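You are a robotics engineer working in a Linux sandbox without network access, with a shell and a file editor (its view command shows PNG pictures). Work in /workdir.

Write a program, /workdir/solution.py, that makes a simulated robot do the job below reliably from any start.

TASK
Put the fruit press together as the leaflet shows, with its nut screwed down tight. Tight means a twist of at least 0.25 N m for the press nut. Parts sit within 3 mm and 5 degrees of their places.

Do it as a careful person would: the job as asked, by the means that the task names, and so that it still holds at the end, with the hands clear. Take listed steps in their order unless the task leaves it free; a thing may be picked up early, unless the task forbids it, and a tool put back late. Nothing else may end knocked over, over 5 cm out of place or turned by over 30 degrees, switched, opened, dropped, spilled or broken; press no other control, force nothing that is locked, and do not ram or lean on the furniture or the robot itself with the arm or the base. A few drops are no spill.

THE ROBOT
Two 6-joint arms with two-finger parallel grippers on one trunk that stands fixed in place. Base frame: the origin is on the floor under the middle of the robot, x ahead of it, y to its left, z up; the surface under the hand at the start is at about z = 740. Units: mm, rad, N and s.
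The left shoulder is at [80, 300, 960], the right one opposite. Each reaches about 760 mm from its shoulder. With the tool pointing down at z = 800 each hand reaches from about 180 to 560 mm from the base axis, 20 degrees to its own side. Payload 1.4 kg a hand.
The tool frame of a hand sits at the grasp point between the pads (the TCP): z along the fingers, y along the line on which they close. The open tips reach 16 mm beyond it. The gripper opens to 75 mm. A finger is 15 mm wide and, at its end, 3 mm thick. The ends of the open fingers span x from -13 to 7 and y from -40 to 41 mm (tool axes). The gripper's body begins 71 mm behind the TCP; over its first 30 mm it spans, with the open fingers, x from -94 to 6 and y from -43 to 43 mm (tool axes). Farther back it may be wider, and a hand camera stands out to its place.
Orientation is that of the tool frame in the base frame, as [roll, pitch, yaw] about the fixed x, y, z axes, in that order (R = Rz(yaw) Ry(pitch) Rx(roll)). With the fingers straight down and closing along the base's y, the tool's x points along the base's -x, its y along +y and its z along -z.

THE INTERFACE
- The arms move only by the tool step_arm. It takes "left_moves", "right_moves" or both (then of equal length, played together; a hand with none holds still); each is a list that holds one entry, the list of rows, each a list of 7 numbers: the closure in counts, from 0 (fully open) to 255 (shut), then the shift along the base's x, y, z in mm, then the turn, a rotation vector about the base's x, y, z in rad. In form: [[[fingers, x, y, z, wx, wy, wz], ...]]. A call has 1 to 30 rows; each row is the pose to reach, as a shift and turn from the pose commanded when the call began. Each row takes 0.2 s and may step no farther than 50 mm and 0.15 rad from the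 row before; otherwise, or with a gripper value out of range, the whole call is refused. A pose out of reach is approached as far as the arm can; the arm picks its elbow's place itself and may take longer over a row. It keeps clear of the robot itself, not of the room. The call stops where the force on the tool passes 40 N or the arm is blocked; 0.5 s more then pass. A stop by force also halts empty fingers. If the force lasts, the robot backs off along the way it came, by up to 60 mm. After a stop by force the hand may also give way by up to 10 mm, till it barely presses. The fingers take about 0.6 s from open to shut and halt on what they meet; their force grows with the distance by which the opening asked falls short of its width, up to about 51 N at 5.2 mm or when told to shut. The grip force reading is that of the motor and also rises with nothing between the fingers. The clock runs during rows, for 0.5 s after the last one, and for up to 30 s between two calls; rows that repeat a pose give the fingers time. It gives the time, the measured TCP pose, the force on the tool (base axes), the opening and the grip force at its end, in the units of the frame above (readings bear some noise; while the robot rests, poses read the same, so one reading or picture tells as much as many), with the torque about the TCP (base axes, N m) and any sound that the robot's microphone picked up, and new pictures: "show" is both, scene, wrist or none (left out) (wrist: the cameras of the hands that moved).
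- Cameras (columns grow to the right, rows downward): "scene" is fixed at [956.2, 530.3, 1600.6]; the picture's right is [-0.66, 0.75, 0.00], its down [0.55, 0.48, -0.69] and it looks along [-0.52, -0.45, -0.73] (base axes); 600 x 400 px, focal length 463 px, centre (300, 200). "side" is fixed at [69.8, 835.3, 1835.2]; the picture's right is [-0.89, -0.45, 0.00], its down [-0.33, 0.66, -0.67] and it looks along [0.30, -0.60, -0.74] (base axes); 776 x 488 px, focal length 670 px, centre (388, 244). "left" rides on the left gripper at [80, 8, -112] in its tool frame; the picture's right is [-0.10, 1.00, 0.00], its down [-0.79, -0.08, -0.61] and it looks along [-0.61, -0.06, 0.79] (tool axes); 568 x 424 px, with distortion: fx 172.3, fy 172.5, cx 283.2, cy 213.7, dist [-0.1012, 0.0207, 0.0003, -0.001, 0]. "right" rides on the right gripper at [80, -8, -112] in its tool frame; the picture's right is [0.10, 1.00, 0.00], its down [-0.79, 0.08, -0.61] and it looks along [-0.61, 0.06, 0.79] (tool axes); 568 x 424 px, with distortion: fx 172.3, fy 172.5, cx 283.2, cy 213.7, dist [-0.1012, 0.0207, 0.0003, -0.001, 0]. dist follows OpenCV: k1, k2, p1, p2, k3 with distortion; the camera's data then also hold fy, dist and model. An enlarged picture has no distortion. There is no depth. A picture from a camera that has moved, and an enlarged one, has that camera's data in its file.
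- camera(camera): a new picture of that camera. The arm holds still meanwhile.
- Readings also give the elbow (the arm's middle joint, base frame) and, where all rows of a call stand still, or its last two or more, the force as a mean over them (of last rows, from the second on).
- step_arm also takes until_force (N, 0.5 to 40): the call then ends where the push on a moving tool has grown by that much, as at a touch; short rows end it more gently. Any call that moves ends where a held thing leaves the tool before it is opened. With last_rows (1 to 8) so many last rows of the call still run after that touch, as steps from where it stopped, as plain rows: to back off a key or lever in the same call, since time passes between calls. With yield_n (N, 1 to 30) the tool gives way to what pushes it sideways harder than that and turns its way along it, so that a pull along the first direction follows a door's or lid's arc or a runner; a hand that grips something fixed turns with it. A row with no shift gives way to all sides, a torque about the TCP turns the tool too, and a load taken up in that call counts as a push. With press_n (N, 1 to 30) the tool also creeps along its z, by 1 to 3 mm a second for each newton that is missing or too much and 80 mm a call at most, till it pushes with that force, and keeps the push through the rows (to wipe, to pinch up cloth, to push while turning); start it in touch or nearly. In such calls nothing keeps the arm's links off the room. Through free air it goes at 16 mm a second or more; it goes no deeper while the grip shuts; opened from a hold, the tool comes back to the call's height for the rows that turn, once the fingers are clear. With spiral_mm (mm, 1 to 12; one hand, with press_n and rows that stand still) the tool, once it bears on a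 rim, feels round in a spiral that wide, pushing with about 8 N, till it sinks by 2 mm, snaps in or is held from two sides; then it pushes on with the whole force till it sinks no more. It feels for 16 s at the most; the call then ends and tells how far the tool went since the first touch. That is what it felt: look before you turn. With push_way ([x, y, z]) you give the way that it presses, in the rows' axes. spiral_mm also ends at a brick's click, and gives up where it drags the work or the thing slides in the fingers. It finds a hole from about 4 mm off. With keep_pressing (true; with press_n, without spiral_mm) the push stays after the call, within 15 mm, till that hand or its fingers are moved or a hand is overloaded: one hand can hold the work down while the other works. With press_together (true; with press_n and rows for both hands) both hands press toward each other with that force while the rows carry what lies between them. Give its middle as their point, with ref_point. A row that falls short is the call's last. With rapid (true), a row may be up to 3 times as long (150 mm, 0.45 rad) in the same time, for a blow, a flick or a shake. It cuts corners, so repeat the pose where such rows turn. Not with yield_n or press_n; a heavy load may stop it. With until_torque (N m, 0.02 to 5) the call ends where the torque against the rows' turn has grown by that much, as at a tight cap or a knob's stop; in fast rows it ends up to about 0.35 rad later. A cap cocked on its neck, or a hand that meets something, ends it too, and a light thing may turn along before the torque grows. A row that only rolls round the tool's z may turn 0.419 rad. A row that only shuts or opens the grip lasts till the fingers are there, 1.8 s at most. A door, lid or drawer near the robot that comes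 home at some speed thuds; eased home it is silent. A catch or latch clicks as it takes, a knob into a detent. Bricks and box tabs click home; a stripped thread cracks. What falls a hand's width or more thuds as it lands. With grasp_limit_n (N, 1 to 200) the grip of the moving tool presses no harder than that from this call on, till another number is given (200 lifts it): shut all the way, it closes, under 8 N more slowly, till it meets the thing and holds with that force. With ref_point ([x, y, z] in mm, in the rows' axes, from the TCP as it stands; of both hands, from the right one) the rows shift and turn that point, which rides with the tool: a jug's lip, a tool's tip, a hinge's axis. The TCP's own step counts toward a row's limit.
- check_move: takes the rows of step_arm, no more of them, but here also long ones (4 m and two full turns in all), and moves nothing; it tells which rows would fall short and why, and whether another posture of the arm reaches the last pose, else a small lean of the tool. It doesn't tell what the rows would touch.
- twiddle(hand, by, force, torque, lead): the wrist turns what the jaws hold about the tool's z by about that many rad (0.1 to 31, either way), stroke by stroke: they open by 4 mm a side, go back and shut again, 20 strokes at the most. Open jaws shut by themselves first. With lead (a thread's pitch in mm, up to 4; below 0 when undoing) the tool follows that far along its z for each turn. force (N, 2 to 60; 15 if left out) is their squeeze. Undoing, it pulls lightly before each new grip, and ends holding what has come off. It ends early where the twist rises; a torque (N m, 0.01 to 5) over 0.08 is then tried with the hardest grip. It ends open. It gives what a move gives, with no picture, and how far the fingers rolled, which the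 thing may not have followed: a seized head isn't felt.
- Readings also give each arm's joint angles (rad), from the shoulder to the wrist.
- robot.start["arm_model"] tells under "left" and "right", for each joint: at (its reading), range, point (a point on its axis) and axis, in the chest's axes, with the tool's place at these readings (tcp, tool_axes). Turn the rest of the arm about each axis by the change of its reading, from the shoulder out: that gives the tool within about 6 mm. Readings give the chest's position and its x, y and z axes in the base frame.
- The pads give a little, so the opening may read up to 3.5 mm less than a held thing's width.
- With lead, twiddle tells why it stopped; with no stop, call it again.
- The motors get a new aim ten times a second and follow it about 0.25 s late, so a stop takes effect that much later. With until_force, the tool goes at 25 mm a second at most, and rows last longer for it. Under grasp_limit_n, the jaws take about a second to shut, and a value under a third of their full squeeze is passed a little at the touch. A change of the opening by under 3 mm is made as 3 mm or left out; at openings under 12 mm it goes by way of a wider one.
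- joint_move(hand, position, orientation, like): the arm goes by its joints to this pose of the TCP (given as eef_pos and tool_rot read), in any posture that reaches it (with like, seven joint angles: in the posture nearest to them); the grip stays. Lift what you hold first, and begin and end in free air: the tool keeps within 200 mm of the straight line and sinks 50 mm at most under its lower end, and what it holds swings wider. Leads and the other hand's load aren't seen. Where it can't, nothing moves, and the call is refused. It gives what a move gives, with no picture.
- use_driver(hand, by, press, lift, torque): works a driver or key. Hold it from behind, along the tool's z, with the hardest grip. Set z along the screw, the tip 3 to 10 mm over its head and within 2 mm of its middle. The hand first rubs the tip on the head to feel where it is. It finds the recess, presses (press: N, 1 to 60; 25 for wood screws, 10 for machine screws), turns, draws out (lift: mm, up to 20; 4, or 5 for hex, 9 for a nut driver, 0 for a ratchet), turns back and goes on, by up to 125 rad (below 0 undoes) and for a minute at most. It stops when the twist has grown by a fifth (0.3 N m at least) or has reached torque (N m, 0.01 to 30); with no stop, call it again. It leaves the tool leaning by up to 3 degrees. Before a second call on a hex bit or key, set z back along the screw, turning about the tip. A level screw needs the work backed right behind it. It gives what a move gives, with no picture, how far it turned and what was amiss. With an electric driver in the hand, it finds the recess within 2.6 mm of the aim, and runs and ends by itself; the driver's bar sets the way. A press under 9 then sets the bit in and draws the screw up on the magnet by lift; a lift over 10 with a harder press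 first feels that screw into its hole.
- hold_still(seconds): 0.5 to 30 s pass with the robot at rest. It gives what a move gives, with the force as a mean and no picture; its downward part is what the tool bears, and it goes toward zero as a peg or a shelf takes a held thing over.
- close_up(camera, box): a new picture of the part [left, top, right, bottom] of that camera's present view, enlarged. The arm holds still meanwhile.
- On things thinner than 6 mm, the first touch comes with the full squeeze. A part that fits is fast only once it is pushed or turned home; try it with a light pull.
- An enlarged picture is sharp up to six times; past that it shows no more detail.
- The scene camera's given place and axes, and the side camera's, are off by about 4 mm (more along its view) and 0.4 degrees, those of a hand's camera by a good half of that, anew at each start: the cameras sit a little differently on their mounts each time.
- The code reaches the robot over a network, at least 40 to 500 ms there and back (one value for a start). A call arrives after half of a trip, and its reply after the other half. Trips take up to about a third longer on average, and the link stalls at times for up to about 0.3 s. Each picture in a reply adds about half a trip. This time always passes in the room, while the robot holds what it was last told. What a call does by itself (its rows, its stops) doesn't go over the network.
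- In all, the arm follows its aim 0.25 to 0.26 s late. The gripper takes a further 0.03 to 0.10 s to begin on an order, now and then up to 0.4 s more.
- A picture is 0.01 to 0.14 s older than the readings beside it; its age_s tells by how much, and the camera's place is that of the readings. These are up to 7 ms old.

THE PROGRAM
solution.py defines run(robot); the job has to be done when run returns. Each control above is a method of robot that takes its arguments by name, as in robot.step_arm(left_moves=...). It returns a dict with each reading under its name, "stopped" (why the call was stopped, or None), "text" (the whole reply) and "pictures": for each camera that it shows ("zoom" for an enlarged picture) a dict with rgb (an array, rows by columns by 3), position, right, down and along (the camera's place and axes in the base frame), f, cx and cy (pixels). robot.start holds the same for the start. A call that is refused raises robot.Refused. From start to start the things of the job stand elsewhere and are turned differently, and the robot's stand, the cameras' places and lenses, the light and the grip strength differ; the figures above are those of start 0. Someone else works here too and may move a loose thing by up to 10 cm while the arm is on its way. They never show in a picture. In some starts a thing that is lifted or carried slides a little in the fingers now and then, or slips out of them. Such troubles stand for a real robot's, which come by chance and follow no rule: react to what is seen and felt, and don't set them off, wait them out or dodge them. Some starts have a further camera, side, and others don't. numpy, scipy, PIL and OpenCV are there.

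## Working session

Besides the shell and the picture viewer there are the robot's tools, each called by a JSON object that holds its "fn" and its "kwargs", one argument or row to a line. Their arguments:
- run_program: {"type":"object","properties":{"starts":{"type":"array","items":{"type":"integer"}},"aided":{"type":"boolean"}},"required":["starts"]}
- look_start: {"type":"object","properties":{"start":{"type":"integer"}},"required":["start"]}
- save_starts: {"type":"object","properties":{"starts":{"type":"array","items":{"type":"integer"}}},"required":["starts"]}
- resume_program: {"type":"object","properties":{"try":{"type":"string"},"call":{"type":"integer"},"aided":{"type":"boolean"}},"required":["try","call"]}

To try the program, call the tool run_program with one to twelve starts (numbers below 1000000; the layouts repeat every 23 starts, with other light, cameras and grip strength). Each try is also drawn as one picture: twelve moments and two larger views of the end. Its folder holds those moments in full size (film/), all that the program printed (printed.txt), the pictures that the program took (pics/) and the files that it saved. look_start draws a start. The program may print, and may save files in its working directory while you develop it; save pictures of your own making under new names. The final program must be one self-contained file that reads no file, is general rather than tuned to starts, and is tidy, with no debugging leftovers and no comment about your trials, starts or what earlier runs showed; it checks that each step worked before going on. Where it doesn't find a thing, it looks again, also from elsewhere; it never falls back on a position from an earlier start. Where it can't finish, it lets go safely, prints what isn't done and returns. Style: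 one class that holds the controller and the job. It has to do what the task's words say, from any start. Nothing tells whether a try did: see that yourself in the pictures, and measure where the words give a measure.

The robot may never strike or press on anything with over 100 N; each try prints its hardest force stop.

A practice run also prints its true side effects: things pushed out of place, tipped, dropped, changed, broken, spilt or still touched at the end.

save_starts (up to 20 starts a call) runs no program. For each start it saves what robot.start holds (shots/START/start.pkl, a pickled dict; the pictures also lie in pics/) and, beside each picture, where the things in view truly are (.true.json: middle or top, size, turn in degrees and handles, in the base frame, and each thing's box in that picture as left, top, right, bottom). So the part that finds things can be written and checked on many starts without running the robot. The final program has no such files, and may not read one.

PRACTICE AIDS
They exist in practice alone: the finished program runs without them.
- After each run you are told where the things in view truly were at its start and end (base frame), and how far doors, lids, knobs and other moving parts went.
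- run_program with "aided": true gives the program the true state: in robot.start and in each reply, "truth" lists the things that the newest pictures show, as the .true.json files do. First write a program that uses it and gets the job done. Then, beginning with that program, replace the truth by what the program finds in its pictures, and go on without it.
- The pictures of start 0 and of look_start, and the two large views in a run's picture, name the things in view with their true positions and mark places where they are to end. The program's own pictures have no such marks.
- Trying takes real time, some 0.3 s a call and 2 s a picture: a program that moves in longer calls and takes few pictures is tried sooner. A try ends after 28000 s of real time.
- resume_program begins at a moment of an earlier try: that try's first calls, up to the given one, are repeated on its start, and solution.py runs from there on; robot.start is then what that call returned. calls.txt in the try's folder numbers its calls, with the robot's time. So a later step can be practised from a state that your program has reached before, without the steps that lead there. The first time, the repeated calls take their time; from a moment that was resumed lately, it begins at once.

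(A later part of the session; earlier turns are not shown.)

```bash
cd /workdir && cat src/e_job.py
```

```text
# --------------------------------------------------------------------------------------------------------- job

HOVER, LIFT = 40.0, 30.0  # over a grip: where the hand looks from, and how far it lifts straight up
GAP_TO_TAKE, GAP_TO_LEAVE = 14.0, 8.0  # how much wider than a part the fingers open
GOOD = 2.6  # the merit of a grip that needs no better
FOUND, SURE = 0.42, 0.58  # the least support of a fit that is believed: where a thing is expected, and elsewhere


class PressAssembler:
    """Drives the arms and cameras, and puts the press together. A step that fails raises RuntimeError."""

    def __init__(self, robot):
        self.robot = robot
        self.errors = np.r_[np.zeros(9), ARM_TYPICAL, ARM_TYPICAL]
        self.cov = np.diag(np.r_[30, 30, 0.1, [4] * 3, [0.005] * 3, ARM_SPREAD, ARM_SPREAD] ** 2)
        self.arms = {hand: SimpleNamespace(closure=0, bias=np.zeros(6), held=None, hold=None, astray=True) for hand in SIDE}
        self.read(robot.start)
        self.lenses = {name: robot.start['pictures'][name] for name in ('scene', *SIDE)}
        self.mounts = {name: new_view(lens).camera for name, lens in self.lenses.items()}
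        for hand, arm in self.arms.items():
            arm.aim = arm.read
            self.mounts[hand] = inv(arm.read) @ self.mounts[hand]
        self.things, self.base, self.bench, self.working = [], None, None, None

    # ---- state

    def read(self, reply):
        for hand, arm in self.arms.items():
            arm.read = pose(reply[hand + '_eef_pos'], Rotation.from_euler('xyz', reply[hand + '_tool_rot']).as_matrix())
            arm.joints, arm.opening = inverse(hand, arm.read), reply[hand + '_opening']
            arm.force = np.array(reply[hand + '_ft_force'])

    def load(self, hand):
        held = self.arms[hand].held
        return held.part.mass if held else 0.0

    def tool(self, hand, errors=None):
        """Where the tool truly is."""
        arm, errors = self.arms[hand], self.errors if errors is None else errors
        return true_tool(hand, arm.joints, inverse(hand, arm.aim), self.load(hand), errors[ARM[hand]])

    def posture(self, hand):
        return inverse(hand, self.tool(hand))

    def room(self, hand, q):
        return room(q - self.errors[ARM[hand]][:6])

    def add(self, part, T):
        self.things.append(SimpleNamespace(part=part, pose=T, placed=False, lost=False))
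        return self.things[-1]

    def move_held(self):
        for hand, arm in self.arms.items():
            if arm.held:
                arm.held.pose = self.tool(hand) @ arm.hold

    def shapes(self, but=None):
        return [(thing.part.shape, thing.pose) for thing in self.things if thing is not but and not thing.lost]

    def obstacles(self, but=None):
        things = [(thing.part.solid, thing.pose) for thing in self.things if thing is not but and not thing.lost]
        return things + [(TRUNK, standing(z=BENCH_Z))]

    # ---- moving

    def play(self, hand, aims, **options):
        """Sends the arm through the aims. Gives the reason why it was stopped, if it was."""
        arm, before, stopped = self.arms[hand], self.arms[hand].read, None
        aims = [T for a, b in zip([arm.aim] + aims, aims) for T in between(a, b, 48, 0.145)]
        for first in range(0, len(aims), 30):
            rows = [[arm.closure, *offset(T, arm.aim).tolist()] for T in aims[first:first + 30]]
            reply = self.robot.step_arm(**{hand + '_moves': [rows]}, **options)
            self.read(reply)
            stopped = reply['stopped']
            arm.aim = arm.read if stopped else aims[first:first + 30][-1]
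            if stopped:
                arm.astray = True
                break
        rest = np.arange(len(self.errors))[ARM[hand]][REST]
        kept = np.exp(-np.linalg.norm(arm.read[:3, 3] - before[:3, 3]) / 100)
        self.errors[rest] *= kept
        self.cov[rest] *= kept
        self.cov[:, rest] *= kept
        self.cov[rest, rest] += (1 - kept ** 2) * ARM_SPREAD[REST] ** 2
        self.move_held()
        return stopped

    def follow(self, hand, postures, push=(0, 0, 0), free=True):
        """Leads the tool through true postures, one a row, making up for the arm's errors, its lag and its load.
        push: a force to be put on what the tool meets. free: the way is clear, so a miss tells of a bias."""
        arm, errors, load = self.arms[hand], self.errors[ARM[hand]], self.load(hand)
        last, travel, aims = self.posture(hand), 0, []
        for q in postures:
            last, travel, reading = q, 0.6 * travel + q - last, q - errors[:6]
            for _ in range(2):
                reading = reading + q - inverse(hand, true_tool(hand, reading, reading, load, errors))
            point = apply(forward(hand, q), apply(arm.hold, arm.held.part.middle) if arm.held else PAD)
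            give = joint_torques(hand, q, point, push - load * GRAVITY) / STIFFNESS
            aim = reading + LAG * travel / (np.abs(travel) + LAG_ONSET) + give + arm.bias
            aims.append(forward(hand, aim.clip(JOINT_LOW, JOINT_HIGH)))
        stopped = self.play(hand, aims)
        if arm.held and arm.opening < arm.width - 2.5:
            thing, arm.held = arm.held, None
            thing.lost = True
            raise RuntimeError(f'the {thing.part.name} slipped out of the fingers')
        if stopped:
            raise RuntimeError(f'the {hand} arm was stopped: {stopped}')
        if free:
            arm.bias = (arm.bias + 0.3 * (postures[-1] - self.posture(hand)).clip(-0.02, 0.02)).clip(-0.04, 0.04)

    def glide(self, hand, T, pace=10.0, **options):
        """Moves the tool straight to a pose, by pace mm a row."""
        self.follow(hand, inverse(hand, np.array(between(self.tool(hand), T, pace, 0.05))), **options)

    def servo(self, hand, T, point, tolerance):
        """Glides to a pose again and again, till a point in the tool's frame has got there."""
        for _ in range(6):
            miss = apply(self.tool(hand), point) - apply(T, point)
            if np.linalg.norm(miss * [1, 1, 0.6]) < tolerance:
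                return
            self.glide(hand, T)
        if np.linalg.norm(miss) > 4 + tolerance:
            raise RuntimeError(f'the {hand} hand does not get to its aim')

    def set_fingers(self, hand, opening):
        """Notes the opening for the rows to come."""
        self.arms[hand].closure = int(np.clip(round(255 * (1 - opening / 75)), 0, 255))

    def move_fingers(self, hand, opening):
        self.set_fingers(hand, opening)
        self.play(hand, [self.arms[hand].aim] * 2)

    def hazard(self, hand, ways):
        """For straight ways in joint space (ways x steps x 6): their cost, and the clearance at each step."""
        arm = self.arms[hand]
        balls = gripper_balls(round(max(arm.opening, 75 * (1 - arm.closure / 255))))
        if arm.held:
            balls = np.vstack([balls, level(apply(arm.hold, arm.held.part.skin), 0.5)])
        centres = placed_balls(forward(hand, ways.reshape(-1, 6)), balls)
        clear = clearance(centres, balls[:, 3], self.obstacles(arm.held)).reshape(ways.shape[:2])
        cost = 1 + np.maximum(22 - clear, 0) ** 2 / 25 + 150 * np.maximum(2 - clear, 0)
        if self.base:
            zone = clearance(centres, balls[:, 3], [(LEAFLET_ZONE, self.base.pose)]).reshape(ways.shape[:2])
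            cost += np.maximum(10 - zone, 0) / 4
        return cost.mean(1) * np.linalg.norm((ways[:, -1] - ways[:, 0]) * LEVERS, axis=1), clear

    def exits(self, hand, q):
        """The cheapest ways out of a posture into the open: (cost, posture) pairs."""
        sideways = [r * about(2, yaw)[:, 0] for r in (45, 100) for yaw in np.arange(8) * np.pi / 4]
        shifts = np.array([side + up * UP for side in [np.zeros(3)] + sideways for up in (0, 45)])
        ends = inverse(hand, shifted(forward(hand, q), shifts))
        ends = np.vstack([ends - [0, back, 0, 0, 0, 0] for back in (0, 0.1, 0.2, 0.35)])[1:]
        ends = ends[self.room(hand, ends) > 0.02]
        costs, clear = self.hazard(hand, np.linspace(q, ends, 9, axis=1))
        best = np.argsort(costs + 25 * (30 - clear[:, -1]))[:6]
        high = np.argsort(costs - 3 * forward(hand, ends)[:, 2, 3])[:4]
        return [(0.0, q)] + [(costs[i], ends[i]) for i in {*best, *high}]

    def route(self, hand, goal):
        """Postures, one a row, that lead to the goal well clear of everything, and slowly where it is tight."""
        start = self.posture(hand)

        def line(a, b):
            return np.linspace(a, b, int(np.linalg.norm((b - a) * LEVERS) / 12) + 2)

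        options = []
        for (out, a), (back, b) in product(self.exits(hand, start), self.exits(hand, goal)):
            for middle in ([], [(a + b) / 2 - [0, 0.25, -0.1, 0, 0, 0]], [(a + b) / 2 - [0, 0.5, -0.4, 0, 0, 0]]):
                corners = np.array([a, *middle, b])
                if not middle or self.room(hand, middle[0]) > 0:
                    options.append((out + back + np.linalg.norm(np.diff(corners, axis=0) * LEVERS, axis=1).sum(),
                                    out + back, corners))
        least, best = np.inf, None
        for bound, cost, corners in sorted(options, key=lambda option: option[0])[:150]:
            if bound > 0.9 * least:
                break
            cost += sum(self.hazard(hand, line(a, b)[None])[0][0] for a, b in zip(corners, corners[1:]))
            if cost < least:
                least, best = cost, [start, *corners, goal]
        way = np.vstack([line(a, b) for a, b in zip(best, best[1:])])
        steps = np.linalg.norm(np.diff(way, axis=0) * LEVERS, axis=1)
        gone = np.r_[0, np.cumsum(steps)]
        pace = np.minimum(1.6 * self.hazard(hand, way[None])[1][0], 12 + 0.5 * np.minimum(gone, gone[-1] - gone)).clip(8, 42)
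        rows = np.r_[0, np.cumsum(steps / pace[1:])]
        return np.column_stack([np.interp(np.linspace(0, rows[-1], int(rows[-1]) + 2)[1:], rows, q) for q in way.T])

    def travel(self, hand, T):
        """Takes the tool to a pose, after parking the other arm."""
        if self.working not in (None, hand):
            self.park(self.working)
        self.working = hand
        self.find_aim(hand)
        self.follow(hand, self.route(hand, inverse(hand, T)))

    def find_aim(self, hand):
        """Sets the commanded pose anew where it isn't known, as at the start and after a stop."""
        arm = self.arms[hand]
        if arm.astray:
            T = forward(hand, (arm.joints - [0, 0.02, 0, 0, 0, 0]).clip(JOINT_LOW + 0.03, JOINT_HIGH - 0.03))
            self.read(self.robot.joint_move(hand=hand, position=T[:3, 3].tolist(),
                                            orientation=Rotation.from_matrix(T[:3, :3]).as_euler('xyz').tolist()))
            arm.aim, arm.astray = T, False

    def park(self, hand):
        """Folds an arm away to its side, where it hides the least from the scene camera."""
        eye = self.mounts['scene'][:3, 3]
        rays = unit(self.work_area(60) - eye)
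        postures = [np.array([SIDE[hand] * turn, -0.05, 1.65, 1.4, 0, 0]) for turn in (0.9, 1.3, 1.7, 2.1)]
        hidden = [np.isfinite(cast(arm_shape(hand, q), eye, rays)[0]).mean() + 0.02 * abs(q[0]) for q in postures]
        self.find_aim(hand)
        self.follow(hand, self.route(hand, postures[np.argmin(hidden)]))
        self.working = None

    # ---- seeing

    def camera_pose(self, camera, errors):
        if camera == 'scene':
            return twist(self.mounts[camera], errors[SCENE])
        seat = errors[ARM[camera]][SEAT]
        return self.tool(camera, errors) @ self.mounts[camera] @ pose(seat[:3], rot(seat[3:]))

    def look(self, camera, points):
        """An enlarged view of the points."""
        lens, T = self.lenses[camera], self.camera_pose(camera, self.errors)
        size, P = np.array(lens['rgb'].shape[1::-1]), apply(inv(T), points)
        slant = P[:, :2] / np.maximum(P[:, 2], 0.5 * np.linalg.norm(P[:, :2], axis=1))[:, None]
        k1, k2 = lens.get('dist', (0, 0))[:2]
        off_axis = (slant ** 2).sum(1, keepdims=True)
        uv = ([lens['cx'], lens['cy']] + lens['f'] * slant * (1 + k1 * off_axis + k2 * off_axis ** 2)).clip(0, size)
        half = size / 2 * np.clip(((np.ptp(uv, axis=0) + 10) / size).max(), 1 / 6, 0.9)
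        middle = ((uv.min(0) + uv.max(0)) / 2).clip(half, size - half)
        box = np.r_[middle - half, middle + half].tolist()
        view = new_view(self.robot.close_up(camera=camera, box=box)['pictures']['zoom'])
        view.name, view.camera = camera, T
        for hand, arm in self.arms.items():
            view.screens.append((gripper_shape(round(arm.opening)), self.tool(hand)))
            if hand != camera:
                view.screens.append((arm_shape(hand, self.posture(hand)), np.eye(4)))
        return view

    def press_pose(self, errors):
        return standing(errors[0], errors[1], BENCH_Z, errors[2])

    def learn(self, view, shape, place, others):
        """Fits a landmark, whose pose place() gives, and corrects the errors by it, as a Kalman filter does."""
        taken = np.r_[PRESS, ARM.get(view.name, SCENE)]

        def seen(errors):
            return view.camera @ inv(self.camera_pose(view.name, errors)) @ place(errors)

        def slopes(errors):
            here, J = seen(errors), np.zeros((6, len(errors)))
            for i in taken:
                J[:, i] = offset(seen(errors + 1e-5 * (np.arange(len(errors)) == i)), here) / 1e-5
            return here, J, J @ self.cov @ J.T + doubt(0.15, 0.15, 0.0005, 0.0005)

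        here, J, spread = slopes(self.errors)
        found = fit([view], shape, here, spread, others)
        if found.support < FOUND or found.count < 30:
            return False
        errors = self.errors
        for again in (False, True, True):
            if again:
                here, J, spread = slopes(errors)
            errors = self.errors + self.cov @ J.T @ np.linalg.solve(spread, offset(found.pose, here) + J @ (errors - self.errors))
        gain = J @ self.cov
        self.cov = self.cov - gain.T @ found.information @ np.linalg.solve(np.eye(6) + spread @ found.information, gain)
        self.cov = (self.cov + self.cov.T) / 2
        change = self.press_pose(errors) @ inv(self.press_pose(self.errors))
        self.errors = errors
        for thing in self.things:
            thing.pose = change @ thing.pose
        self.move_held()
        view.camera = self.camera_pose(view.name, errors)
        return True

    def look_at_press(self, hand, points):
        """Views of the points from the hand and from the scene camera, each set right by the base in it."""
        base = apply(self.base.pose, BASE.skin)
        near = base[np.linalg.norm((base - points.mean(0))[:, :2], axis=1) < 85]
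        views = []
        for camera, landmark in (('scene', base), (hand, near)):
            views.append(self.look(camera, np.vstack([points, landmark])))
            self.learn(views[-1], BASE.shape, self.press_pose, self.shapes(self.base))
        for view in views:
            view.camera = self.camera_pose(view.name, self.errors)
        return views

    def work_area(self, step):
        """Places on the bench where things may be: around the press, or before the robot till that is found."""
        if self.base:
            return apply(self.base.pose, level(np.mgrid[-230:290:step, -480:480:step].reshape(2, -1).T, 0))
        return level(np.mgrid[300:720:step, -500:600:step].reshape(2, -1).T, BENCH_Z)

    def viewpoint(self, hand, target, distance, slant, swing):
        """A tool pose whose camera sees the target from about so far, so much off the vertical, and so far round."""
        bearing = np.arctan2(*(target - SHOULDER[hand])[1::-1])
        wishes = np.array(list(product(distance * np.array([1, 1.15, 1.3, 1.6, 2]), np.arange(0.2, 1.2, 0.1),
                                       swing * np.array([1, 0.7, 0.4, 0]))))
        far, slants, swings = wishes.T
        eyes = target - far[:, None] * tool_turn(bearing + swings, slants)[:, :, 2]
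        R = tool_turn(bearing + swings, slants - 0.15)
        tools = pose(eyes - R @ self.mounts[hand][:3, 3], R)
        balls = gripper_balls(75)
        fine = (self.room(hand, inverse(hand, tools)) > 0.12) & (tools[:, 2, 3] > BENCH_Z + 165)
        fine &= clearance(placed_balls(tools, balls), balls[:, 3], self.obstacles()) > 25
        if not fine.any():
            raise RuntimeError(f'the {hand} hand finds no place to look from')
        misfit = np.abs((wishes - [distance, slant, swing]) / [150, 0.4, 0.6]).sum(1)
        return tools[np.argmin(np.where(fine, misfit, np.inf))]

    def nearest_hand(self, points):
        return min(SIDE, key=lambda hand: np.linalg.norm(points.mean(0) - SHOULDER[hand]))

    def find(self, part, sights, count=1):
        """Up to count poses at which a part stands on the bench. sights: pairs of views and places that they show."""
        fits = []
        for views, places in sights:
            places = places[clearance(places[:, None] + 6 * UP, np.zeros(1), self.obstacles()) > 3]
            for T in search(views, part, pose(-part.middle * [1, 1, 0]), places, 3 + 3 * count):
                each = [fit([view], part.shape, T, doubt(5, 2, 0.008, 0.1), self.shapes(), rough=False) for view in views]
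                counts = np.array([found.count for found in each])
                best = max(each, key=lambda found: found.support * np.sqrt(found.count))
                support = np.array([found.support for found in each]) @ counts / (counts.sum() + 10)
                fits.append(((support + best.support) / 2, standing(*best.pose[:2, 3], BENCH_Z, yaw_of(best.pose))))
        poses = []
        for support, T in sorted(fits, key=lambda item: -item[0]):
            inside = apply(T, np.vstack([part.skin, (part.skin + part.middle) / 2]))[None] + 3 * UP
            free = clearance(inside, np.zeros(inside.shape[1]), self.obstacles() + [(part.solid, S) for S in poses])[0] > -4
            if len(poses) < count and support > SURE and free and all(np.linalg.norm(offset(T, S)[:3]) > 20 for S in poses):
                poses.append(T)
        return poses

    def view_from_above(self, hand, points, slant, swing):
        self.set_fingers(hand, 75)
        self.travel(hand, self.viewpoint(hand, points.mean(0), 250 + 0.3 * np.ptp(points, axis=0).max(), slant, swing))
        return self.look(hand, points)

    def find_base(self):
        for camera in ('scene', 'left', 'right'):
            area = self.work_area(8)
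            view = self.look(camera, area) if camera == 'scene' else self.view_from_above(camera, area, 0.6, 0)
            for T in self.find(BASE, [([view], area)]):
                view = self.look(camera, apply(T, 1.3 * BASE.skin))
                found = max((fit([view], BASE.shape, S, doubt(4, 4, 0.02, 0.05), []) for S in likes(T, 30)),
                            key=lambda found: found.support)
                self.errors[PRESS] = *found.pose[:2, 3], yaw_of(found.pose)
                if self.learn(view, BASE.shape, self.press_pose, []):
                    self.base = self.add(BASE, self.press_pose(self.errors))
                    return
        raise RuntimeError('the base is not to be found')

    def calibrate(self, hand):
        """Learns an arm's errors from views of the base from several sides, and of its own fingers."""
        self.set_fingers(hand, 40)
        learnt = 0
        for distance, slant, swing in ((330, 0.6, 0), (300, 0.5, 0.7), (280, 0.8, -0.7), (300, 0.4, -0.3), (350, 0.8, 0.3)):
            self.travel(hand, self.viewpoint(hand, apply(self.base.pose, 60 * UP), distance, slant, swing))
            view = self.look(hand, apply(self.base.pose, (1.1 if learnt else 1.4) * BASE.skin))
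            learnt += self.learn(view, BASE.shape, self.press_pose, self.shapes(self.base))
            if learnt == 3:
                return
        raise RuntimeError(f'the {hand} camera does not make out the base')

    def learn_fingers(self, hand):
        fingers = gripper_shape(round(self.arms[hand].opening))
        view = self.look(hand, apply(self.tool(hand), fingers.marks[:, 0]))
        view.screens = []
        self.learn(view, fingers, lambda errors: self.tool(hand, errors), self.shapes())
```

```bash
cd /workdir && cat src/f_job.py
```

```text
    def survey(self):
        """Finds the stands and all loose parts, on either side of the press."""
        area = self.work_area(7)
        local = apply(inv(self.base.pose), area)
        sides = [local[:, 1] >= 0, local[:, 1] < 0]
        if self.working:
            self.park(self.working)
        overviews = [self.look('scene', np.vstack([area[side], area[side] + 100 * UP])) for side in sides]
        wanted = [[loaded(*STANDS[0]), 2], [BLOCK, 2], [PLATE, 2], [loaded(*STANDS[1]), 1], [NUT, 1], [COLLAR, 1], [HOOP, 1]]
        for zone, slant, swing in ((local[:, 0] < 90, 0.3, 0), (local[:, 0] > -50, 0.6, 0), (local[:, 0] < 0, 0.3, 0.6),
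                                   (local[:, 0] > -150, 0.5, -0.6)):
            sights = []
            for overview, side in sorted(zip(overviews, sides), key=lambda pair: self.nearest_hand(area[pair[1]]) != self.working):
                view = self.view_from_above(self.nearest_hand(area[side]), area[side & zone], slant, swing)
                self.learn(view, BASE.shape, self.press_pose, self.shapes(self.base))
                sights.append(([overview, view], area[side]))
            for overview in overviews:
                overview.camera = self.camera_pose('scene', self.errors)
            for entry in wanted:
                part, count = entry
                for T in self.find(part, sights, count) if count else ():
                    entry[1] -= 1
                    for piece, place in getattr(part, 'pieces', [(part, np.eye(4))]):
                        self.add(piece, T @ place)
            if not any(count for _, count in wanted):
                self.bench = np.vstack([apply(thing.pose, thing.part.skin) for thing in self.things])
                return
        raise RuntimeError('not to be found: ' + ', '.join(part.name for part, count in wanted if count))

    def hunt(self, thing):
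        """Looks for a thing that isn't where it was, near that place first."""
        area = self.work_area(5)
        distances = np.linalg.norm((area - apply(thing.pose, thing.part.middle))[:, :2], axis=1)
        for radius, slant, swing in ((130, 0.35, 0), (130, 0.6, 0.7), (220, 0.4, -0.7), (400, 0.4, 0), (1000, 0.5, 0.4)):
            places = area[distances < radius]
            view = self.view_from_above(self.nearest_hand(places), places, slant, swing)
            for T in self.find(thing.part, [([view, self.look('scene', places)], places)]):
                thing.pose, thing.lost = T, False
                return
        raise RuntimeError(f'the {thing.part.name} is lost')

    # ---- planning

    def rate(self, hand, part, poses, shifts, gap, obstacles):
        """The merit of each grip on a part (0 where it won't do), in the best of its like poses, and that pose. The
        tool has to reach each of the shifts from there, with the fingers that much wider than the part."""
        stops = [shifted(poses[:, None] @ part.grips.tools, shift) for shift in [np.zeros(3), *shifts]]
        spare = np.min([self.room(hand, inverse(hand, T)) for T in stops], 0)
        clear = np.full(spare.shape, -np.inf)
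        for width in np.unique(part.grips.widths):
            chosen, balls = (spare > 0.03) & (part.grips.widths == width), gripper_balls(width + gap)
            for T in stops:
                least = clearance(placed_balls(T[chosen], balls), balls[:, 3], obstacles, 6)
                clear[chosen] = least if T is stops[0] else np.minimum(clear[chosen], least)
                chosen &= clear > -1
        merit = 1.5 + np.minimum(spare / 0.2, 1) + 1.5 * np.clip(clear / 5, -1, 1) - part.grips.costs / 2
        merit = np.where(clear > -0.5, merit, 0)
        return SimpleNamespace(hand=hand, merit=merit.max(0), poses=poses[merit.argmax(0)], shifts=shifts)

    def ways_to_take(self, thing, T):
        return [self.rate(hand, thing.part, likes(T, thing.part.turns), [HOVER * UP], GAP_TO_TAKE, self.obstacles(thing))
                for hand in SIDE]

    def ways_to_leave(self, part, T, approach, but):
        return [self.rate(hand, part, likes(T, part.fits), approach @ T[:3, :3].T, GAP_TO_LEAVE, self.obstacles(but))
                for hand in SIDE]

    def best_plan(self, thing, takes, leaves):
        """The best hand and grip that serve both to take a thing and to leave it."""
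        merits = np.array([np.sqrt(take.merit * leave.merit) + 0.1 * (take.hand == self.working) * (take.merit * leave.merit > 0)
                           for take, leave in zip(takes, leaves)])
        side, grip = np.unravel_index(merits.argmax(), merits.shape)
        return SimpleNamespace(thing=thing, hand=takes[side].hand, merit=merits.max(), start=takes[side].poses[grip],
                               end=inv(self.base.pose) @ leaves[side].poses[grip], shifts=leaves[side].shifts, final=False,
                               tool=thing.part.grips.tools[grip], width=thing.part.grips.widths[grip])

    def choose(self, part, places):
        """A plan to bring a loose part to the first of the places, such that the other ones find parts too."""
        loose = [thing for thing in self.things if thing.part is part and not thing.placed]
        astray = [thing for thing in loose if self.in_press(thing.pose)]
        takes = [self.ways_to_take(thing, thing.pose) for thing in loose]
        leaves = [self.ways_to_leave(part, self.base.pose @ place, part.approach, (astray or [None])[0]) for place in places]
        plans = [[self.best_plan(thing, take, leave) for thing, take in zip(loose, takes)] for leave in leaves]
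        merits = np.array([[plan.merit for plan in row] for row in plans])
        merits[0] = 2 * merits[0] + [20 * any(thing is other for other in astray) for thing in loose]
        chosen = linear_sum_assignment(merits, maximize=True)[1][0]
        plan = plans[0][chosen]
        plan.final = True
        return plan if plan.merit > GOOD else self.relay(plan, takes[chosen], leaves[0])

    def in_press(self, T):
        return np.linalg.norm((T - self.base.pose)[:2, 3]) < 125 and T[2, 3] > BENCH_Z + 35

    def spots(self, thing):
        """Where a thing may be set down for a while, the nearest first, each with its approach."""
        for stand, part, slots in STANDS:
            if part is thing.part:
                poses = [other.pose @ slot for other in self.things if other.part is stand for slot in slots]
                taken = [other.pose for other in self.things if other.part is part and other is not thing]
                return [(T, part.approach) for T in poses if all(np.linalg.norm((T - S)[:3, 3]) > 20 for S in taken)]
        part, here = thing.part, apply(thing.pose, thing.part.middle)
        outline = cv2.convexHull(self.bench[:, :2].astype(np.float32))
        places = level(here[:2] + np.mgrid[-280:281:35, -280:281:35].reshape(2, -1).T, BENCH_Z)
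        places = [p for p in places[np.argsort(np.linalg.norm(places - here, axis=1))]
                  if cv2.pointPolygonTest(outline, tuple(p[:2]), True) > 25]
        yaws = np.arange(0, 2 * np.pi / part.turns, np.pi / 6)
        poses = np.array([standing(*p, yaw) @ pose(-part.middle * [1, 1, 0]) for p in places for yaw in yaws])
        skins = placed_balls(poses, part.skin) + 25 * UP
        clear = np.minimum(*(clearance(skins - down * UP * (skins[..., 2:] > BENCH_Z + 40), np.zeros(len(part.skin)),
                                       self.obstacles(thing)) for down in (0, 20)))
        return [(T, np.array([25 * UP, 6 * UP])) for T in poses[clear > 12]]

    def relay(self, direct, takes, leaves):
        """A plan that sets a thing down where a hand can take it on to its place, if that beats the direct plan."""
        thing, best, merit = direct.thing, direct, direct.merit + 0.4
        for count, (T, approach) in enumerate(self.spots(thing)):
            first = self.best_plan(thing, takes, self.ways_to_leave(thing.part, T, approach, thing))
            if first.merit > merit:
                both = min(first.merit, self.best_plan(thing, self.ways_to_take(thing, T), leaves).merit)
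                if both > merit:
                    best, merit = first, both
            if merit > min(GOOD + 0.8 - count / 60, max(leave.merit.max() for leave in leaves) - 0.3) and best.merit > 0:
                break
        if best.merit == 0:
            raise RuntimeError(f'no hand can bring the {thing.part.name} to its place')
        return best

    # ---- handling

    def take(self, plan):
        """Grips a thing and lifts it."""
        hand, thing, arm = plan.hand, plan.thing, self.arms[plan.hand]
        thing.pose = plan.start
        self.set_fingers(hand, plan.width + GAP_TO_TAKE)
        self.travel(hand, shifted(thing.pose @ plan.tool, HOVER * UP))
        skin = apply(thing.pose, thing.part.skin)
        view = self.look(hand, np.vstack([skin + shift for shift in 14 * np.vstack([np.eye(3), -np.eye(3)])]))
        found = fit([view], thing.part.shape, thing.pose, doubt(4, 1.5, 0.01, 0.06), self.shapes(thing))
        if found.support < FOUND:
            thing.lost = True
            raise RuntimeError(f'the {thing.part.name} is not where it was')
        thing.pose = found.pose
        T = thing.pose @ plan.tool
        self.servo(hand, shifted(T, (HOVER - 8) * UP), PAD, 3)
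        self.glide(hand, shifted(T, 3 * UP))
        self.servo(hand, T, PAD, 1.5)
        self.move_fingers(hand, 0)
        if not plan.width - 4.5 < arm.opening < plan.width + 3:
            thing.lost = True
            raise RuntimeError(f'the fingers missed the {thing.part.name}')
        # Closing centres the part and squares it to the pads; the rest of the tool's miss stays in the hold.
        miss = offset(inv(T @ pose(PAD)) @ self.tool(hand) @ pose(PAD), np.eye(4)) * [1, 0, 1, 0, 1, 0]
        arm.held, arm.width = thing, arm.opening
        arm.hold = pose(PAD) @ inv(twist(np.eye(4), miss)) @ inv(plan.tool @ pose(PAD))
        skins = apply(thing.pose, thing.part.skin) + np.arange(2, LIFT + 1, 2)[:, None, None] * UP
        headroom = clearance(skins, np.zeros(skins.shape[1]), [(BASE.solid, self.base.pose)])
        tight = headroom < np.minimum(headroom[0] - 1, 1.9)
        self.glide(hand, shifted(self.tool(hand), (max(2 * tight.argmax() - 3, 4) if tight.any() else LIFT) * UP), 8)

    def examine_hold(self, hand):
        """Measures how the held thing lies in the fingers."""
        arm = self.arms[hand]
        thing = arm.held
        points = apply(thing.pose, thing.part.skin)
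        views = self.look_at_press(hand, points) if self.in_press(thing.pose) else [self.look(hand, points)]
        T = self.tool(hand)
        lever = np.eye(6)
        lever[:3, 3:] = np.cross(arm.hold[:3, 3] - PAD, np.eye(3))
        for slide in (2.5, 8):
            spread = np.kron(np.eye(2), T[:3, :3]) @ lever * [slide, 0.8, slide, 0.02, 0.025 * slide, 0.02]
            found = fit(views, thing.part.shape, thing.pose, spread @ spread.T, self.shapes(thing))
            if found.support > FOUND:
                arm.hold, thing.pose = inv(T) @ found.pose, found.pose
                return
        raise RuntimeError(f'the {thing.part.name} is not seen in the fingers')

    def height_over(self, hand, target):
        return self.arms[hand].held.pose[2, 3] - target[2, 3]

    def jiggle(self, hand, T, force):
        """Presses down and feels round in a small spiral."""
        turns = np.linspace(0, 4 * np.pi, 17)
        circle = about(2, turns)[..., 0] * (2.5 * np.sin(turns / 4) ** 0.5)[:, None].clip(0)
        self.follow(hand, inverse(hand, shifted(T, circle)), push=-force * UP, free=False)

    def lower(self, hand, target, height):
        """Lowers the held thing from that height into its guides. Tells whether it went home."""
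        T = target @ inv(self.arms[hand].hold)
        for stage in [height - 11, -2.5] if height > 15 else [-2.5]:
            self.glide(hand, shifted(T, stage * UP), 5, free=False)
            forces = [3, 6, 9]
            while self.height_over(hand, target) > max(stage, 0) + 3:
                if not forces:
                    return False
                self.jiggle(hand, shifted(T, (self.height_over(hand, target) - 2) * UP), forces.pop(0))
        return True

    def leave(self, hand):
        """Eases the arm, opens the fingers and draws them up."""
        arm = self.arms[hand]
        arm.held = None
        self.follow(hand, [self.posture(hand)], free=False)
        self.move_fingers(hand, max(arm.opening + GAP_TO_LEAVE + 2, 13))
        self.glide(hand, shifted(self.tool(hand), LIFT * UP))

    def put(self, plan):
        """Brings the held thing to the plan's end and leaves it there."""
        hand, arm = plan.hand, self.arms[plan.hand]

        def tool_at(shift):
            return shifted(self.base.pose @ plan.end, shift) @ inv(arm.hold)

        self.travel(hand, tool_at(plan.shifts[0]))
        for _ in range(3):
            self.examine_hold(hand)
            self.servo(hand, tool_at(plan.shifts[-1] + 4 * UP), arm.hold[:3, 3], 2.5)
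            self.servo(hand, tool_at(plan.shifts[-1]), arm.hold[:3, 3], 1.0)
            if self.lower(hand, self.base.pose @ plan.end, plan.shifts[-1][2]):
                self.leave(hand)
                return
            self.glide(hand, tool_at(plan.shifts[-1] + 6 * UP))
        raise RuntimeError(f'the {plan.thing.part.name} does not go into its place')

    def sits(self, plan):
        """Looks whether the thing just left sits in its place."""
        thing, part = plan.thing, plan.thing.part
        views = self.look_at_press(plan.hand, apply(thing.pose, part.skin))
        found = fit(views, part.shape, thing.pose, doubt(2, 3, 0.03, 0.04), self.shapes(thing))
        thing.pose, thing.lost = found.pose, found.support < FOUND
        miss = offset(found.pose @ pose(part.middle), self.base.pose @ plan.end @ pose(part.middle))
        turn = miss[3:] if part.fits < 10 else miss[3:5]
        return not thing.lost and np.linalg.norm(miss[:3]) < 2.6 and np.linalg.norm(turn) < np.radians(4)

    def recover(self):
        """Frees the working hand after a step has failed."""
        hand = self.working
        if self.arms[hand].held:
            raise RuntimeError('still holding')
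        self.move_fingers(hand, self.arms[hand].opening + GAP_TO_LEAVE + 2)
        self.glide(hand, shifted(self.tool(hand), LIFT * UP))

    # ---- the job

    def prepare(self):
        for hand in SIDE:
            self.find_aim(hand)
            self.follow(hand, np.linspace(self.posture(hand), self.posture(hand) - [0, 0.25, 0, 0, 0, 0], 5)[1:])
            self.park(hand)
        self.find_base()
        for hand in SIDE:
            self.calibrate(hand)
            self.learn_fingers(hand)
        self.survey()

    def do_step(self, number):
        part = STEPS[number][0]
        places = [place for other, place in STEPS[number:] if other is part]
        for _ in range(7):
            for thing in self.things:
                if thing.lost:
                    self.hunt(thing)
            plan = self.choose(part, places)
            try:
                self.take(plan)
                self.put(plan)
                if plan.final and (part is NUT or self.sits(plan)):
                    plan.thing.placed = True
                    return
            except RuntimeError as trouble:
                print(f'{trouble}; trying again')
                self.recover()
        raise RuntimeError(f'the {part.name} does not stay in its place')

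    def assemble(self):
        self.prepare()
        for number in range(len(STEPS)):
            self.do_step(number)


def run(robot):
    PressAssembler(robot).assemble()
```

```bash
cd /workdir && cat dev/wrap.py dev/build.sh dev/off.py dev/v5.py
```

```text
# ======================================================================== dev wrapper
import pickle, time, traceback, os, sys
np.set_printoptions(precision=2, suppress=True, linewidth=200)
_D = SimpleNamespace(log=None, t0=time.time(), clock=0, n=0, depth=0, job=None, truth=[], quiet=0, rec=None, last=None)
_NAMES = {id(v.shape): k for k, v in list(globals().items()) if hasattr(v, 'shape') and hasattr(v, 'skin')}


def say(*a):
    print('%6.1f %5.0f ' % (_D.clock, time.time() - _D.t0) + ' ' * _D.depth, *a, file=_D.log, flush=True)


def _p(T):
    return '[%.1f %.1f %.1f y%.1f t%.1f]' % (*T[:3, 3], np.degrees(yaw_of(T)), np.degrees(tilt_of(T)))


def _x(x):
    return '[%.1f %.1f %.1f | %.1f %.1f %.1f]' % (*x[:3], *np.degrees(x[3:]))


def _s(a):
    if isinstance(a, np.ndarray) and a.shape == (4, 4): return _p(a)
    if isinstance(a, np.ndarray): return str(a) if a.size < 7 else '<%s>' % (a.shape,)
    if hasattr(a, 'part'): return a.part.name + _p(a.pose)
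    if hasattr(a, 'skin'): return a.name
    if hasattr(a, 'rgb'): return 'v%d' % a.number
    if isinstance(a, (list, tuple)): return '(' + ' '.join(map(_s, a[:6])) + ')'
    if isinstance(a, (float, np.floating)): return '%.2f' % a
    if isinstance(a, (str, int, bool, type(None))): return str(a)
    if isinstance(a, SimpleNamespace) and not hasattr(a, 'planes'): return '{' + ' '.join(k + '=' + _s(v) for k, v in vars(a).items()) + '}'
    return '.'


class _Robot:
    def __init__(s, robot): s.robot, s.start, s.Refused, s.calls = robot, robot.start, robot.Refused, 0

    def __getattr__(s, name):
        def call(**kw):
            r = getattr(s.robot, name)(**kw); s.calls += 1
            _D.clock = r.get('clock', _D.clock); _D.last = r
            if r.get('truth'): _D.truth = r['truth']
            extra = [l for l in r['text'].split('\n') if not l.startswith(('left_', 'right_', 'clock', 'chest', 'truth', 'left joints', 'right joints'))]
            if name != 'close_up' and (r.get('stopped') or any(extra)): say('ROBOT', name, r.get('stopped'), extra)
            return r
        return call


def _draw(view, shape, T, others, text):
    im = (255 * (view.rgb / 255) ** 0.7).astype(np.uint8)
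    E = visible_edges(view, shape, T, others)
    if len(E.uv):
        for uv, w, g in zip(E.uv, E.way, nearest_peaks(*edge_peaks(view, E, 4), np.zeros(len(E.uv)), 1.2)[1]):
            t = w[::-1] * [1, -1]
            cv2.line(im, tuple(np.rint((uv - t) * 16).astype(int)), tuple(np.rint((uv + t) * 16).astype(int)), (0, 255, 255) if g > .4 else (255, 0, 255), 1, cv2.LINE_AA, 4)
    cv2.putText(im, text, (3, 30), 0, .5, (255, 255, 0))
    return im[..., ::-1]


_TRUTH = {'STAVE': 'oak stave', 'PLATE': 'half plate', 'BLOCK': 'press block', 'HOOP': 'steel hoop', 'COLLAR': 'thrust collar'}


def _truth(name, T):
    near = [t for t in _D.truth if t['name'] == _TRUTH.get(name)]
    if not near: return ''
    c = apply(T, {'STAVE': [0, 0, 50], 'PLATE': [29.5, 0, 21], 'BLOCK': [0, 0, 33], 'HOOP': [0, 0, 11.5], 'COLLAR': [0, 0, 8]}[name])
    t = min(near, key=lambda t: np.linalg.norm(c - t['centre']))
    return 'TRUE-EST %s yaw %s tilt %s' % (np.array(t['centre']) - c, t['yaw'], t['tilt'])


_fit = fit


def fit(views, shape, prior, cov, others, **kw):
    f = _fit(views, shape, prior, cov, others, **kw)
    if not _D.quiet:
        name = _NAMES.get(id(shape), 'shape')
        say('fit', name, _s(views), 'sup %.2f n %d' % (f.support, f.count), _x(offset(f.pose, prior)), _p(f.pose), _truth(name, f.pose))
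        for v in views: cv2.imwrite('fits/%03d_%s.jpg' % (v.number, name), _draw(v, shape, f.pose, others, '%s %.2f' % (name, f.support)))
        pickle.dump(('fit', name, [(v.number, v.camera) for v in views], prior, cov, [(_NAMES.get(id(s)), T) for s, T in others], f.pose, f.support), _D.rec); _D.rec.flush()
    return f


def _wrap(name, quiet=False, result=True):
    if not hasattr(PressAssembler, name): return
    inner = getattr(PressAssembler, name)

    def outer(self, *a, **kw):
        say(name, *map(_s, a), *(k + '=' + _s(v) for k, v in kw.items())); _D.depth += 1; _D.quiet += quiet
        try: r = inner(self, *a, **kw)
        except RuntimeError as e:
            if not hasattr(e, 'said'): say('TROUBLE', e); e.said = True
            raise
        finally: _D.depth -= 1; _D.quiet -= quiet
        if r is not None and result: say(' ->', _s(r))
        return r
    setattr(PressAssembler, name, outer)


_look, _follow = PressAssembler.look, PressAssembler.follow


def _dev_look(self, camera, points):
    v = _look(self, camera, points); _D.n += 1; v.number = _D.n
    pic = dict(_D.last['pictures']['zoom']); pic['rgb'] = cv2.imencode('.png', pic['rgb'])[1]
    pickle.dump(('view', v.number, camera, pic, v.camera, {h: (a.opening, self.tool(h)) for h, a in self.arms.items()}), _D.rec); _D.rec.flush()
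    return v


def _dev_follow(self, hand, postures, *a, **kw):
    q0 = self.posture(hand)
    try: return _follow(self, hand, postures, *a, **kw)
    finally:
        arm = self.arms[hand]; T = forward(hand, postures[-1]); pt = arm.hold[:3, 3] if arm.held else PAD
        say('.', 'call', self.robot.calls, hand[0], len(postures), 'miss', apply(self.tool(hand), pt) - apply(T, pt), 'F', arm.force, 'open %.1f' % arm.opening)
        pickle.dump(('move', hand, q0, np.array(postures), self.posture(hand), inverse(hand, arm.aim), arm.joints, arm.force, _D.last[hand + '_moment'], self.load(hand), kw), _D.rec)


PressAssembler.look, PressAssembler.follow = _dev_look, _dev_follow
for _n in 'park calibrate learn_fingers survey travel do_step choose relay take put examine_hold lower jiggle leave sits hunt recover tighten start_thread crank'.split(): _wrap(_n)
_wrap('find', quiet=True); _wrap('find_base', quiet=True)


def _state(job):
    return dict(errors=job.errors, cov=job.cov, mounts=job.mounts, working=job.working, bias={h: a.bias for h, a in job.arms.items()},
                aim={h: a.aim for h, a in job.arms.items()}, closure={h: a.closure for h, a in job.arms.items()}, calls=job.robot.calls, bench=job.bench,
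                things=[(_NAMES[id(t.part.shape)], t.pose, t.placed) for t in job.things])


def _restore(job, st):
    job.errors, job.cov, job.mounts, job.working = st['errors'], st['cov'], st['mounts'], st['working']
    job.things = [SimpleNamespace(part=globals()[n], pose=T, placed=p, lost=False) for n, T, p in st['things']]; job.base = job.things[0]
    for h, a in job.arms.items(): a.bias, a.aim, a.closure, a.astray = st['bias'][h], st['aim'][h], st['closure'][h], False
    job.robot.calls = st['calls']; job.bench = st['bench']


if hasattr(PressAssembler, 'do_step'):
    _do_step = PressAssembler.do_step

    def _dev_step(self, number):
        pickle.dump(_state(self), open('states/%02d.pkl' % number, 'wb')); say('=== STEP', number, 'after call', self.robot.calls)
        return _do_step(self, number)
    PressAssembler.do_step = _dev_step


def _main(job):
    job.assemble()


def run(robot):
    _D.log = open('log.txt', 'w'); _D.rec = open('rec.pkl', 'wb'); _D.t0 = time.time()
    for d in ('fits', 'states'): os.makedirs(d, exist_ok=True)
    _D.job = job = PressAssembler(_Robot(robot)); _D.last = robot.start
    try: _main(job)
    except Exception: say(traceback.format_exc()); print(traceback.format_exc()[-300:])
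    pickle.dump(_state(job), open('states/end.pkl', 'wb')); say('END cpu %.0f' % time.process_time())
#!/bin/bash
# build.sh [final | extra files...]
cd /workdir
if [ "$1" = final ]; then cat src/*.py > solution.py; else cat src/*.py dev/wrap.py "$@" > solution.py; fi
python -c "
import ast;ast.parse(open('solution.py').read())" && wc -l solution.py
import os
os.environ['OMP_NUM_THREADS']=os.environ['OPENBLAS_NUM_THREADS']='1'
import pickle, time, sys, json, glob
from PIL import Image
open('/tmp/all.py','w').write(''.join(open(f).read() for f in sorted(glob.glob('/workdir/src/*.py'))))
for _f in ('/tmp/all.py','/workdir/dev/tools.py'): exec(compile(open(_f).read(),_f,'exec'))
cv2.setNumThreads(1)
np.set_printoptions(precision=2,suppress=True,linewidth=190,legacy='1.25')
def records(run):
    with open(f'/workdir/runs/{run}/rec.pkl','rb') as f:
        while True:
            try: yield pickle.load(f)
            except Exception: return
def views_of(run,want=None):
    V={}
    for r in records(run):
        if r[0]=='view' and (want is None or r[1] in want):
            _,n,name,pic,cam,arms=r; pic['rgb']=cv2.imdecode(pic['rgb'],1); v=new_view(pic); v.name=name; v.camera=cam; v.number=n; v.arms=arms; v.raw=pic['rgb']
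            for h,(o,T) in arms.items():
                v.screens.append((gripper_shape(round(o)),T))
                if h!=name: v.screens.append((arm_shape(h,inverse(h,T)),np.eye(4)))
            V[n]=v
    return V
def job_of(run,state='end',cls=None):
    st=pickle.load(open(f'/workdir/runs/{run}/states/{state}.pkl','rb'))
    class R: start=pickle.load(open('/workdir/shots/0/start.pkl','rb'))
    job=(cls or PressAssembler)(R)
    job.errors, job.cov, job.mounts = st['errors'], st['cov'], st['mounts']
    job.things=[SimpleNamespace(part=globals()[n],pose=T,placed=p,lost=False) for n,T,p in st['things']]; job.base=job.things[0]
    job.bench=np.vstack([apply(t.pose,t.part.skin) for t in job.things])
    return job
def P(T): return '[%.1f %.1f %.1f y%.1f t%.1f]' % (*T[:3, 3], np.degrees(yaw_of(T)), np.degrees(tilt_of(T)))
def X(x): return '[%.1f %.1f %.1f | %.1f %.1f %.1f]' % (*x[:3], *np.degrees(x[3:]))
exec(open('/workdir/dev/off.py').read())
# offline dry run of the planner on surveyed layouts
def dry(J,s,verbose):
    B=J.base.pose; have=[t.part for t in J.things]; out=[]
    if not any(p is NUT for p in have): J.add(NUT,B@standing(-125,400,0,1.57))
    if not any(p is STRAINER for p in have): J.add(HOLDER,B@standing(-120,230,0,.2)); J.add(STRAINER,B@standing(-120,230,8,.2))
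    for n,(part,place) in enumerate(STEPS):
        for k in range(3):
            t=time.time()
            try: plan=J.choose(part,[p for o,p in STEPS[n:] if o is part])
            except Exception as e: out.append(f'\n   {n} {part.name} FAIL {e} {time.time()-t:.0f}s\n'); [x for x in J.things if x.part is part and not x.placed][0].placed=True; break
            G=plan.tool; lean=np.degrees(np.arctan2(-G[2,0],-G[2,2]))
            out.append(f'{part.name[:3]}{"" if plan.final else "*"}:{plan.hand[0]}{plan.merit:.1f}/{lean:.0f}/{plan.width}'+(f'({time.time()-t:.0f}s)' if time.time()-t>3 else ''))
            if verbose: print(n,out[-1],P(plan.start),P(B@plan.end),apply(G,PAD),time.time()-t)
            plan.thing.pose=B@plan.end; J.working=plan.hand
            if plan.final: plan.thing.placed=True; break
    print(s,' '.join(out),flush=True)
if __name__=='__main__':
  for s in sys.argv[1].split(','): dry(job_of('008_start'+s),s,len(sys.argv)>2)
```

```bash
cd /workdir && ls start0/pics shots/2 shots/2/pics runs/008_start2 && cat dev/mont.py dev/tools.py
```

```text
runs/008_start2:
calls.txt
film
film.png
fits
log.txt
pics
printed.txt
rec.pkl
solution.py
states

shots/2:
pics
start.pkl

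shots/2/pics:
000_left.json
000_left.png
000_left.true.json
000_right.json
000_right.png
000_right.true.json
000_scene.json
000_scene.png
000_scene.true.json
000_side.json
000_side.png
000_side.true.json

start0/pics:
000_left.json
000_left.png
000_right.json
000_right.png
000_scene.json
000_scene.png
000_side.json
000_side.png
import sys
from PIL import Image, ImageDraw
def mont(files,out,cols=3,w=600,gamma=1.0):
    import os; files=[f for f in files if os.path.exists(f)]
    ims=[Image.open(f).convert('RGB') for f in files]
    ims=[im.resize((w,int(im.height*w/im.width)),Image.LANCZOS) for im in ims]
    h=max(i.height for i in ims); rows=(len(ims)+cols-1)//cols
    W=Image.new('RGB',(w*cols,h*rows))
    for i,(im,f) in enumerate(zip(ims,files)):
        if gamma!=1: im=im.point(lambda v:255*(v/255)**gamma)
        ImageDraw.Draw(im).text((3,3),f[-34:],fill=(255,255,0))
        W.paste(im,((i%cols)*w,(i//cols)*h))
    W.save(out)
if __name__=='__main__':
    a=sys.argv
    mont(a[5:],a[1],int(a[2]),int(a[3]),float(a[4]))
def save(ims,name='pics/a.png',cols=2):
    h=max(i.shape[0] for i in ims); w=max(i.shape[1] for i in ims); rows=(len(ims)+cols-1)//cols
    W=np.zeros((h*rows,w*cols,3),np.uint8)
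    for k,i in enumerate(ims): W[(k//cols)*h:(k//cols)*h+i.shape[0],(k%cols)*w:(k%cols)*w+i.shape[1]]=i
    Image.fromarray(W).save('/workdir/'+name)
def read_pose(r,h): return pose(r[h+'_eef_pos'],Rotation.from_euler('xyz',r[h+'_tool_rot']).as_matrix())
def draw(view,items,others=[],k=1.0,gamma=0.7,text=''):
    im=(255*(view.rgb/255)**gamma).astype(np.uint8); im=cv2.resize(im,None,fx=k,fy=k,interpolation=cv2.INTER_CUBIC)
    for i,(shape,T) in enumerate(items):
        E=visible_edges(view,shape,T,others+items[:i]+items[i+1:])
        if len(E.uv)==0: continue
        w_=nearest_peaks(*edge_peaks(view,E,4),np.zeros(len(E.uv)),1.2)[1]
        for uv,w,g in zip(E.uv,E.way,w_):
            p=(uv+0.5)*k-0.5; t=w[::-1]*[1,-1]*1.0
            cv2.line(im,tuple(np.rint((p-t)*16).astype(int)),tuple(np.rint((p+t)*16).astype(int)),(0,255,255) if g>.4 else (255,0,255),1,cv2.LINE_AA,4)
    cv2.putText(im,text,(3,14),0,.5,(255,255,0))
    return im
def shape_ba(make,D,obs,free,sched=((8,3),(6,2),(5,1.5),(4,1.2),(4,1.2),(4,1.2)),dsig=2.0):
    """obs: dict(view,T,prior,cov,others,[arg]); every obs has its own free pose"""
    D=dict(D); D0=dict(D); n=len(free)
    for span,sig in sched:
        cache={}; H=np.eye(n)/dsig**2; b=-np.array([D[k]-D0[k] for k in free])/dsig**2; back=[]
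        for o in obs:
            arg=o.get('arg',())
            if arg not in cache: cache[arg]=make(D,*arg),[make({**D,k:D[k]+1e-4},*arg) for k in free]
            S,Sd=cache[arg]; v=o['view']; T=o['T']; E=visible_edges(v,S,T,o['others'])
            if len(E.uv)<5: o['w']=0; continue
            tgt,w=nearest_peaks(*edge_peaks(v,E,span),np.zeros(len(E.uv)),sig)
            Jp=np.einsum('na,nak->nk',E.way,pixel_motion(v,apply(T,E.local),T[:3,3])); gl=Jp[:,:3]@T[:3,:3]; eye=apply(inv(T),v.camera[:3,3]); Js=[]
            m0=marks_from(S,eye)[0]
            for s2 in Sd:
                m=marks_from(s2,eye)[0]; dj=((m[E.index,0]-E.local)*gl).sum(1)/1e-4 if len(m)==len(m0) else np.zeros(len(gl))
                Js.append(dj*(np.abs(dj).max()<300))
            Js=np.array(Js).T; W=w/sig**2/4; L=np.linalg.inv(o['cov'])
            A=Jp.T@(Jp*W[:,None])+L; B=Jp.T@(Js*W[:,None]); c=Jp.T@(W*tgt)-L@offset(T,o['prior']); Ai=np.linalg.inv(A)
            H+=Js.T@(Js*W[:,None])-B.T@Ai@B; b+=Js.T@(W*tgt)-B.T@Ai@c; back.append((o,Ai,B,c)); o['w']=w.mean(); o['rms']=np.sqrt((w*tgt**2).sum()/w.sum())
        x=np.linalg.solve(H,b)
        for i,k in enumerate(free): D[k]+=x[i]
        for o,Ai,B,c in back: o['T']=twist(o['T'],Ai@(c-B@x))
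    sd=np.sqrt(np.diag(np.linalg.inv(H)))
    print('n',len(back),'w %.2f rms %.2f'%(np.mean([b[0]['w'] for b in back]),np.mean([b[0]['rms'] for b in back])),', '.join(f'{k}={D[k]:.2f}({s:.2f})' for k,s in zip(free,sd)),flush=True)
    return D
```

View /workdir/start0/pics/000_side.png

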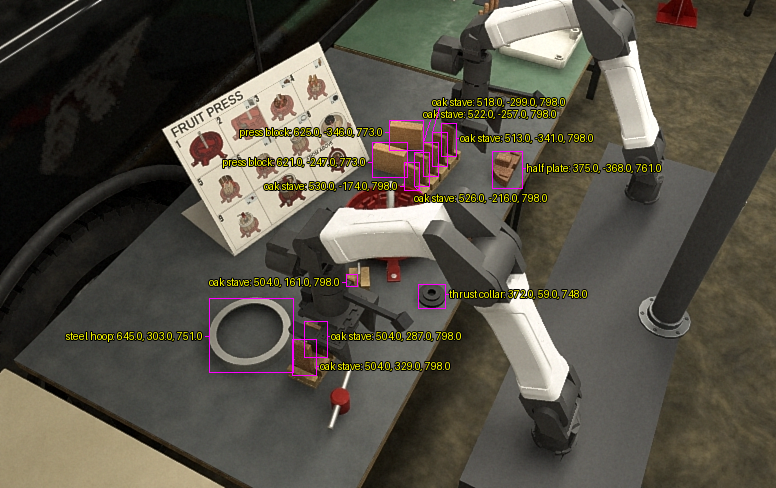

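```bash
cd /workdir && dev/build.sh
```

```text
1569 solution.py
```

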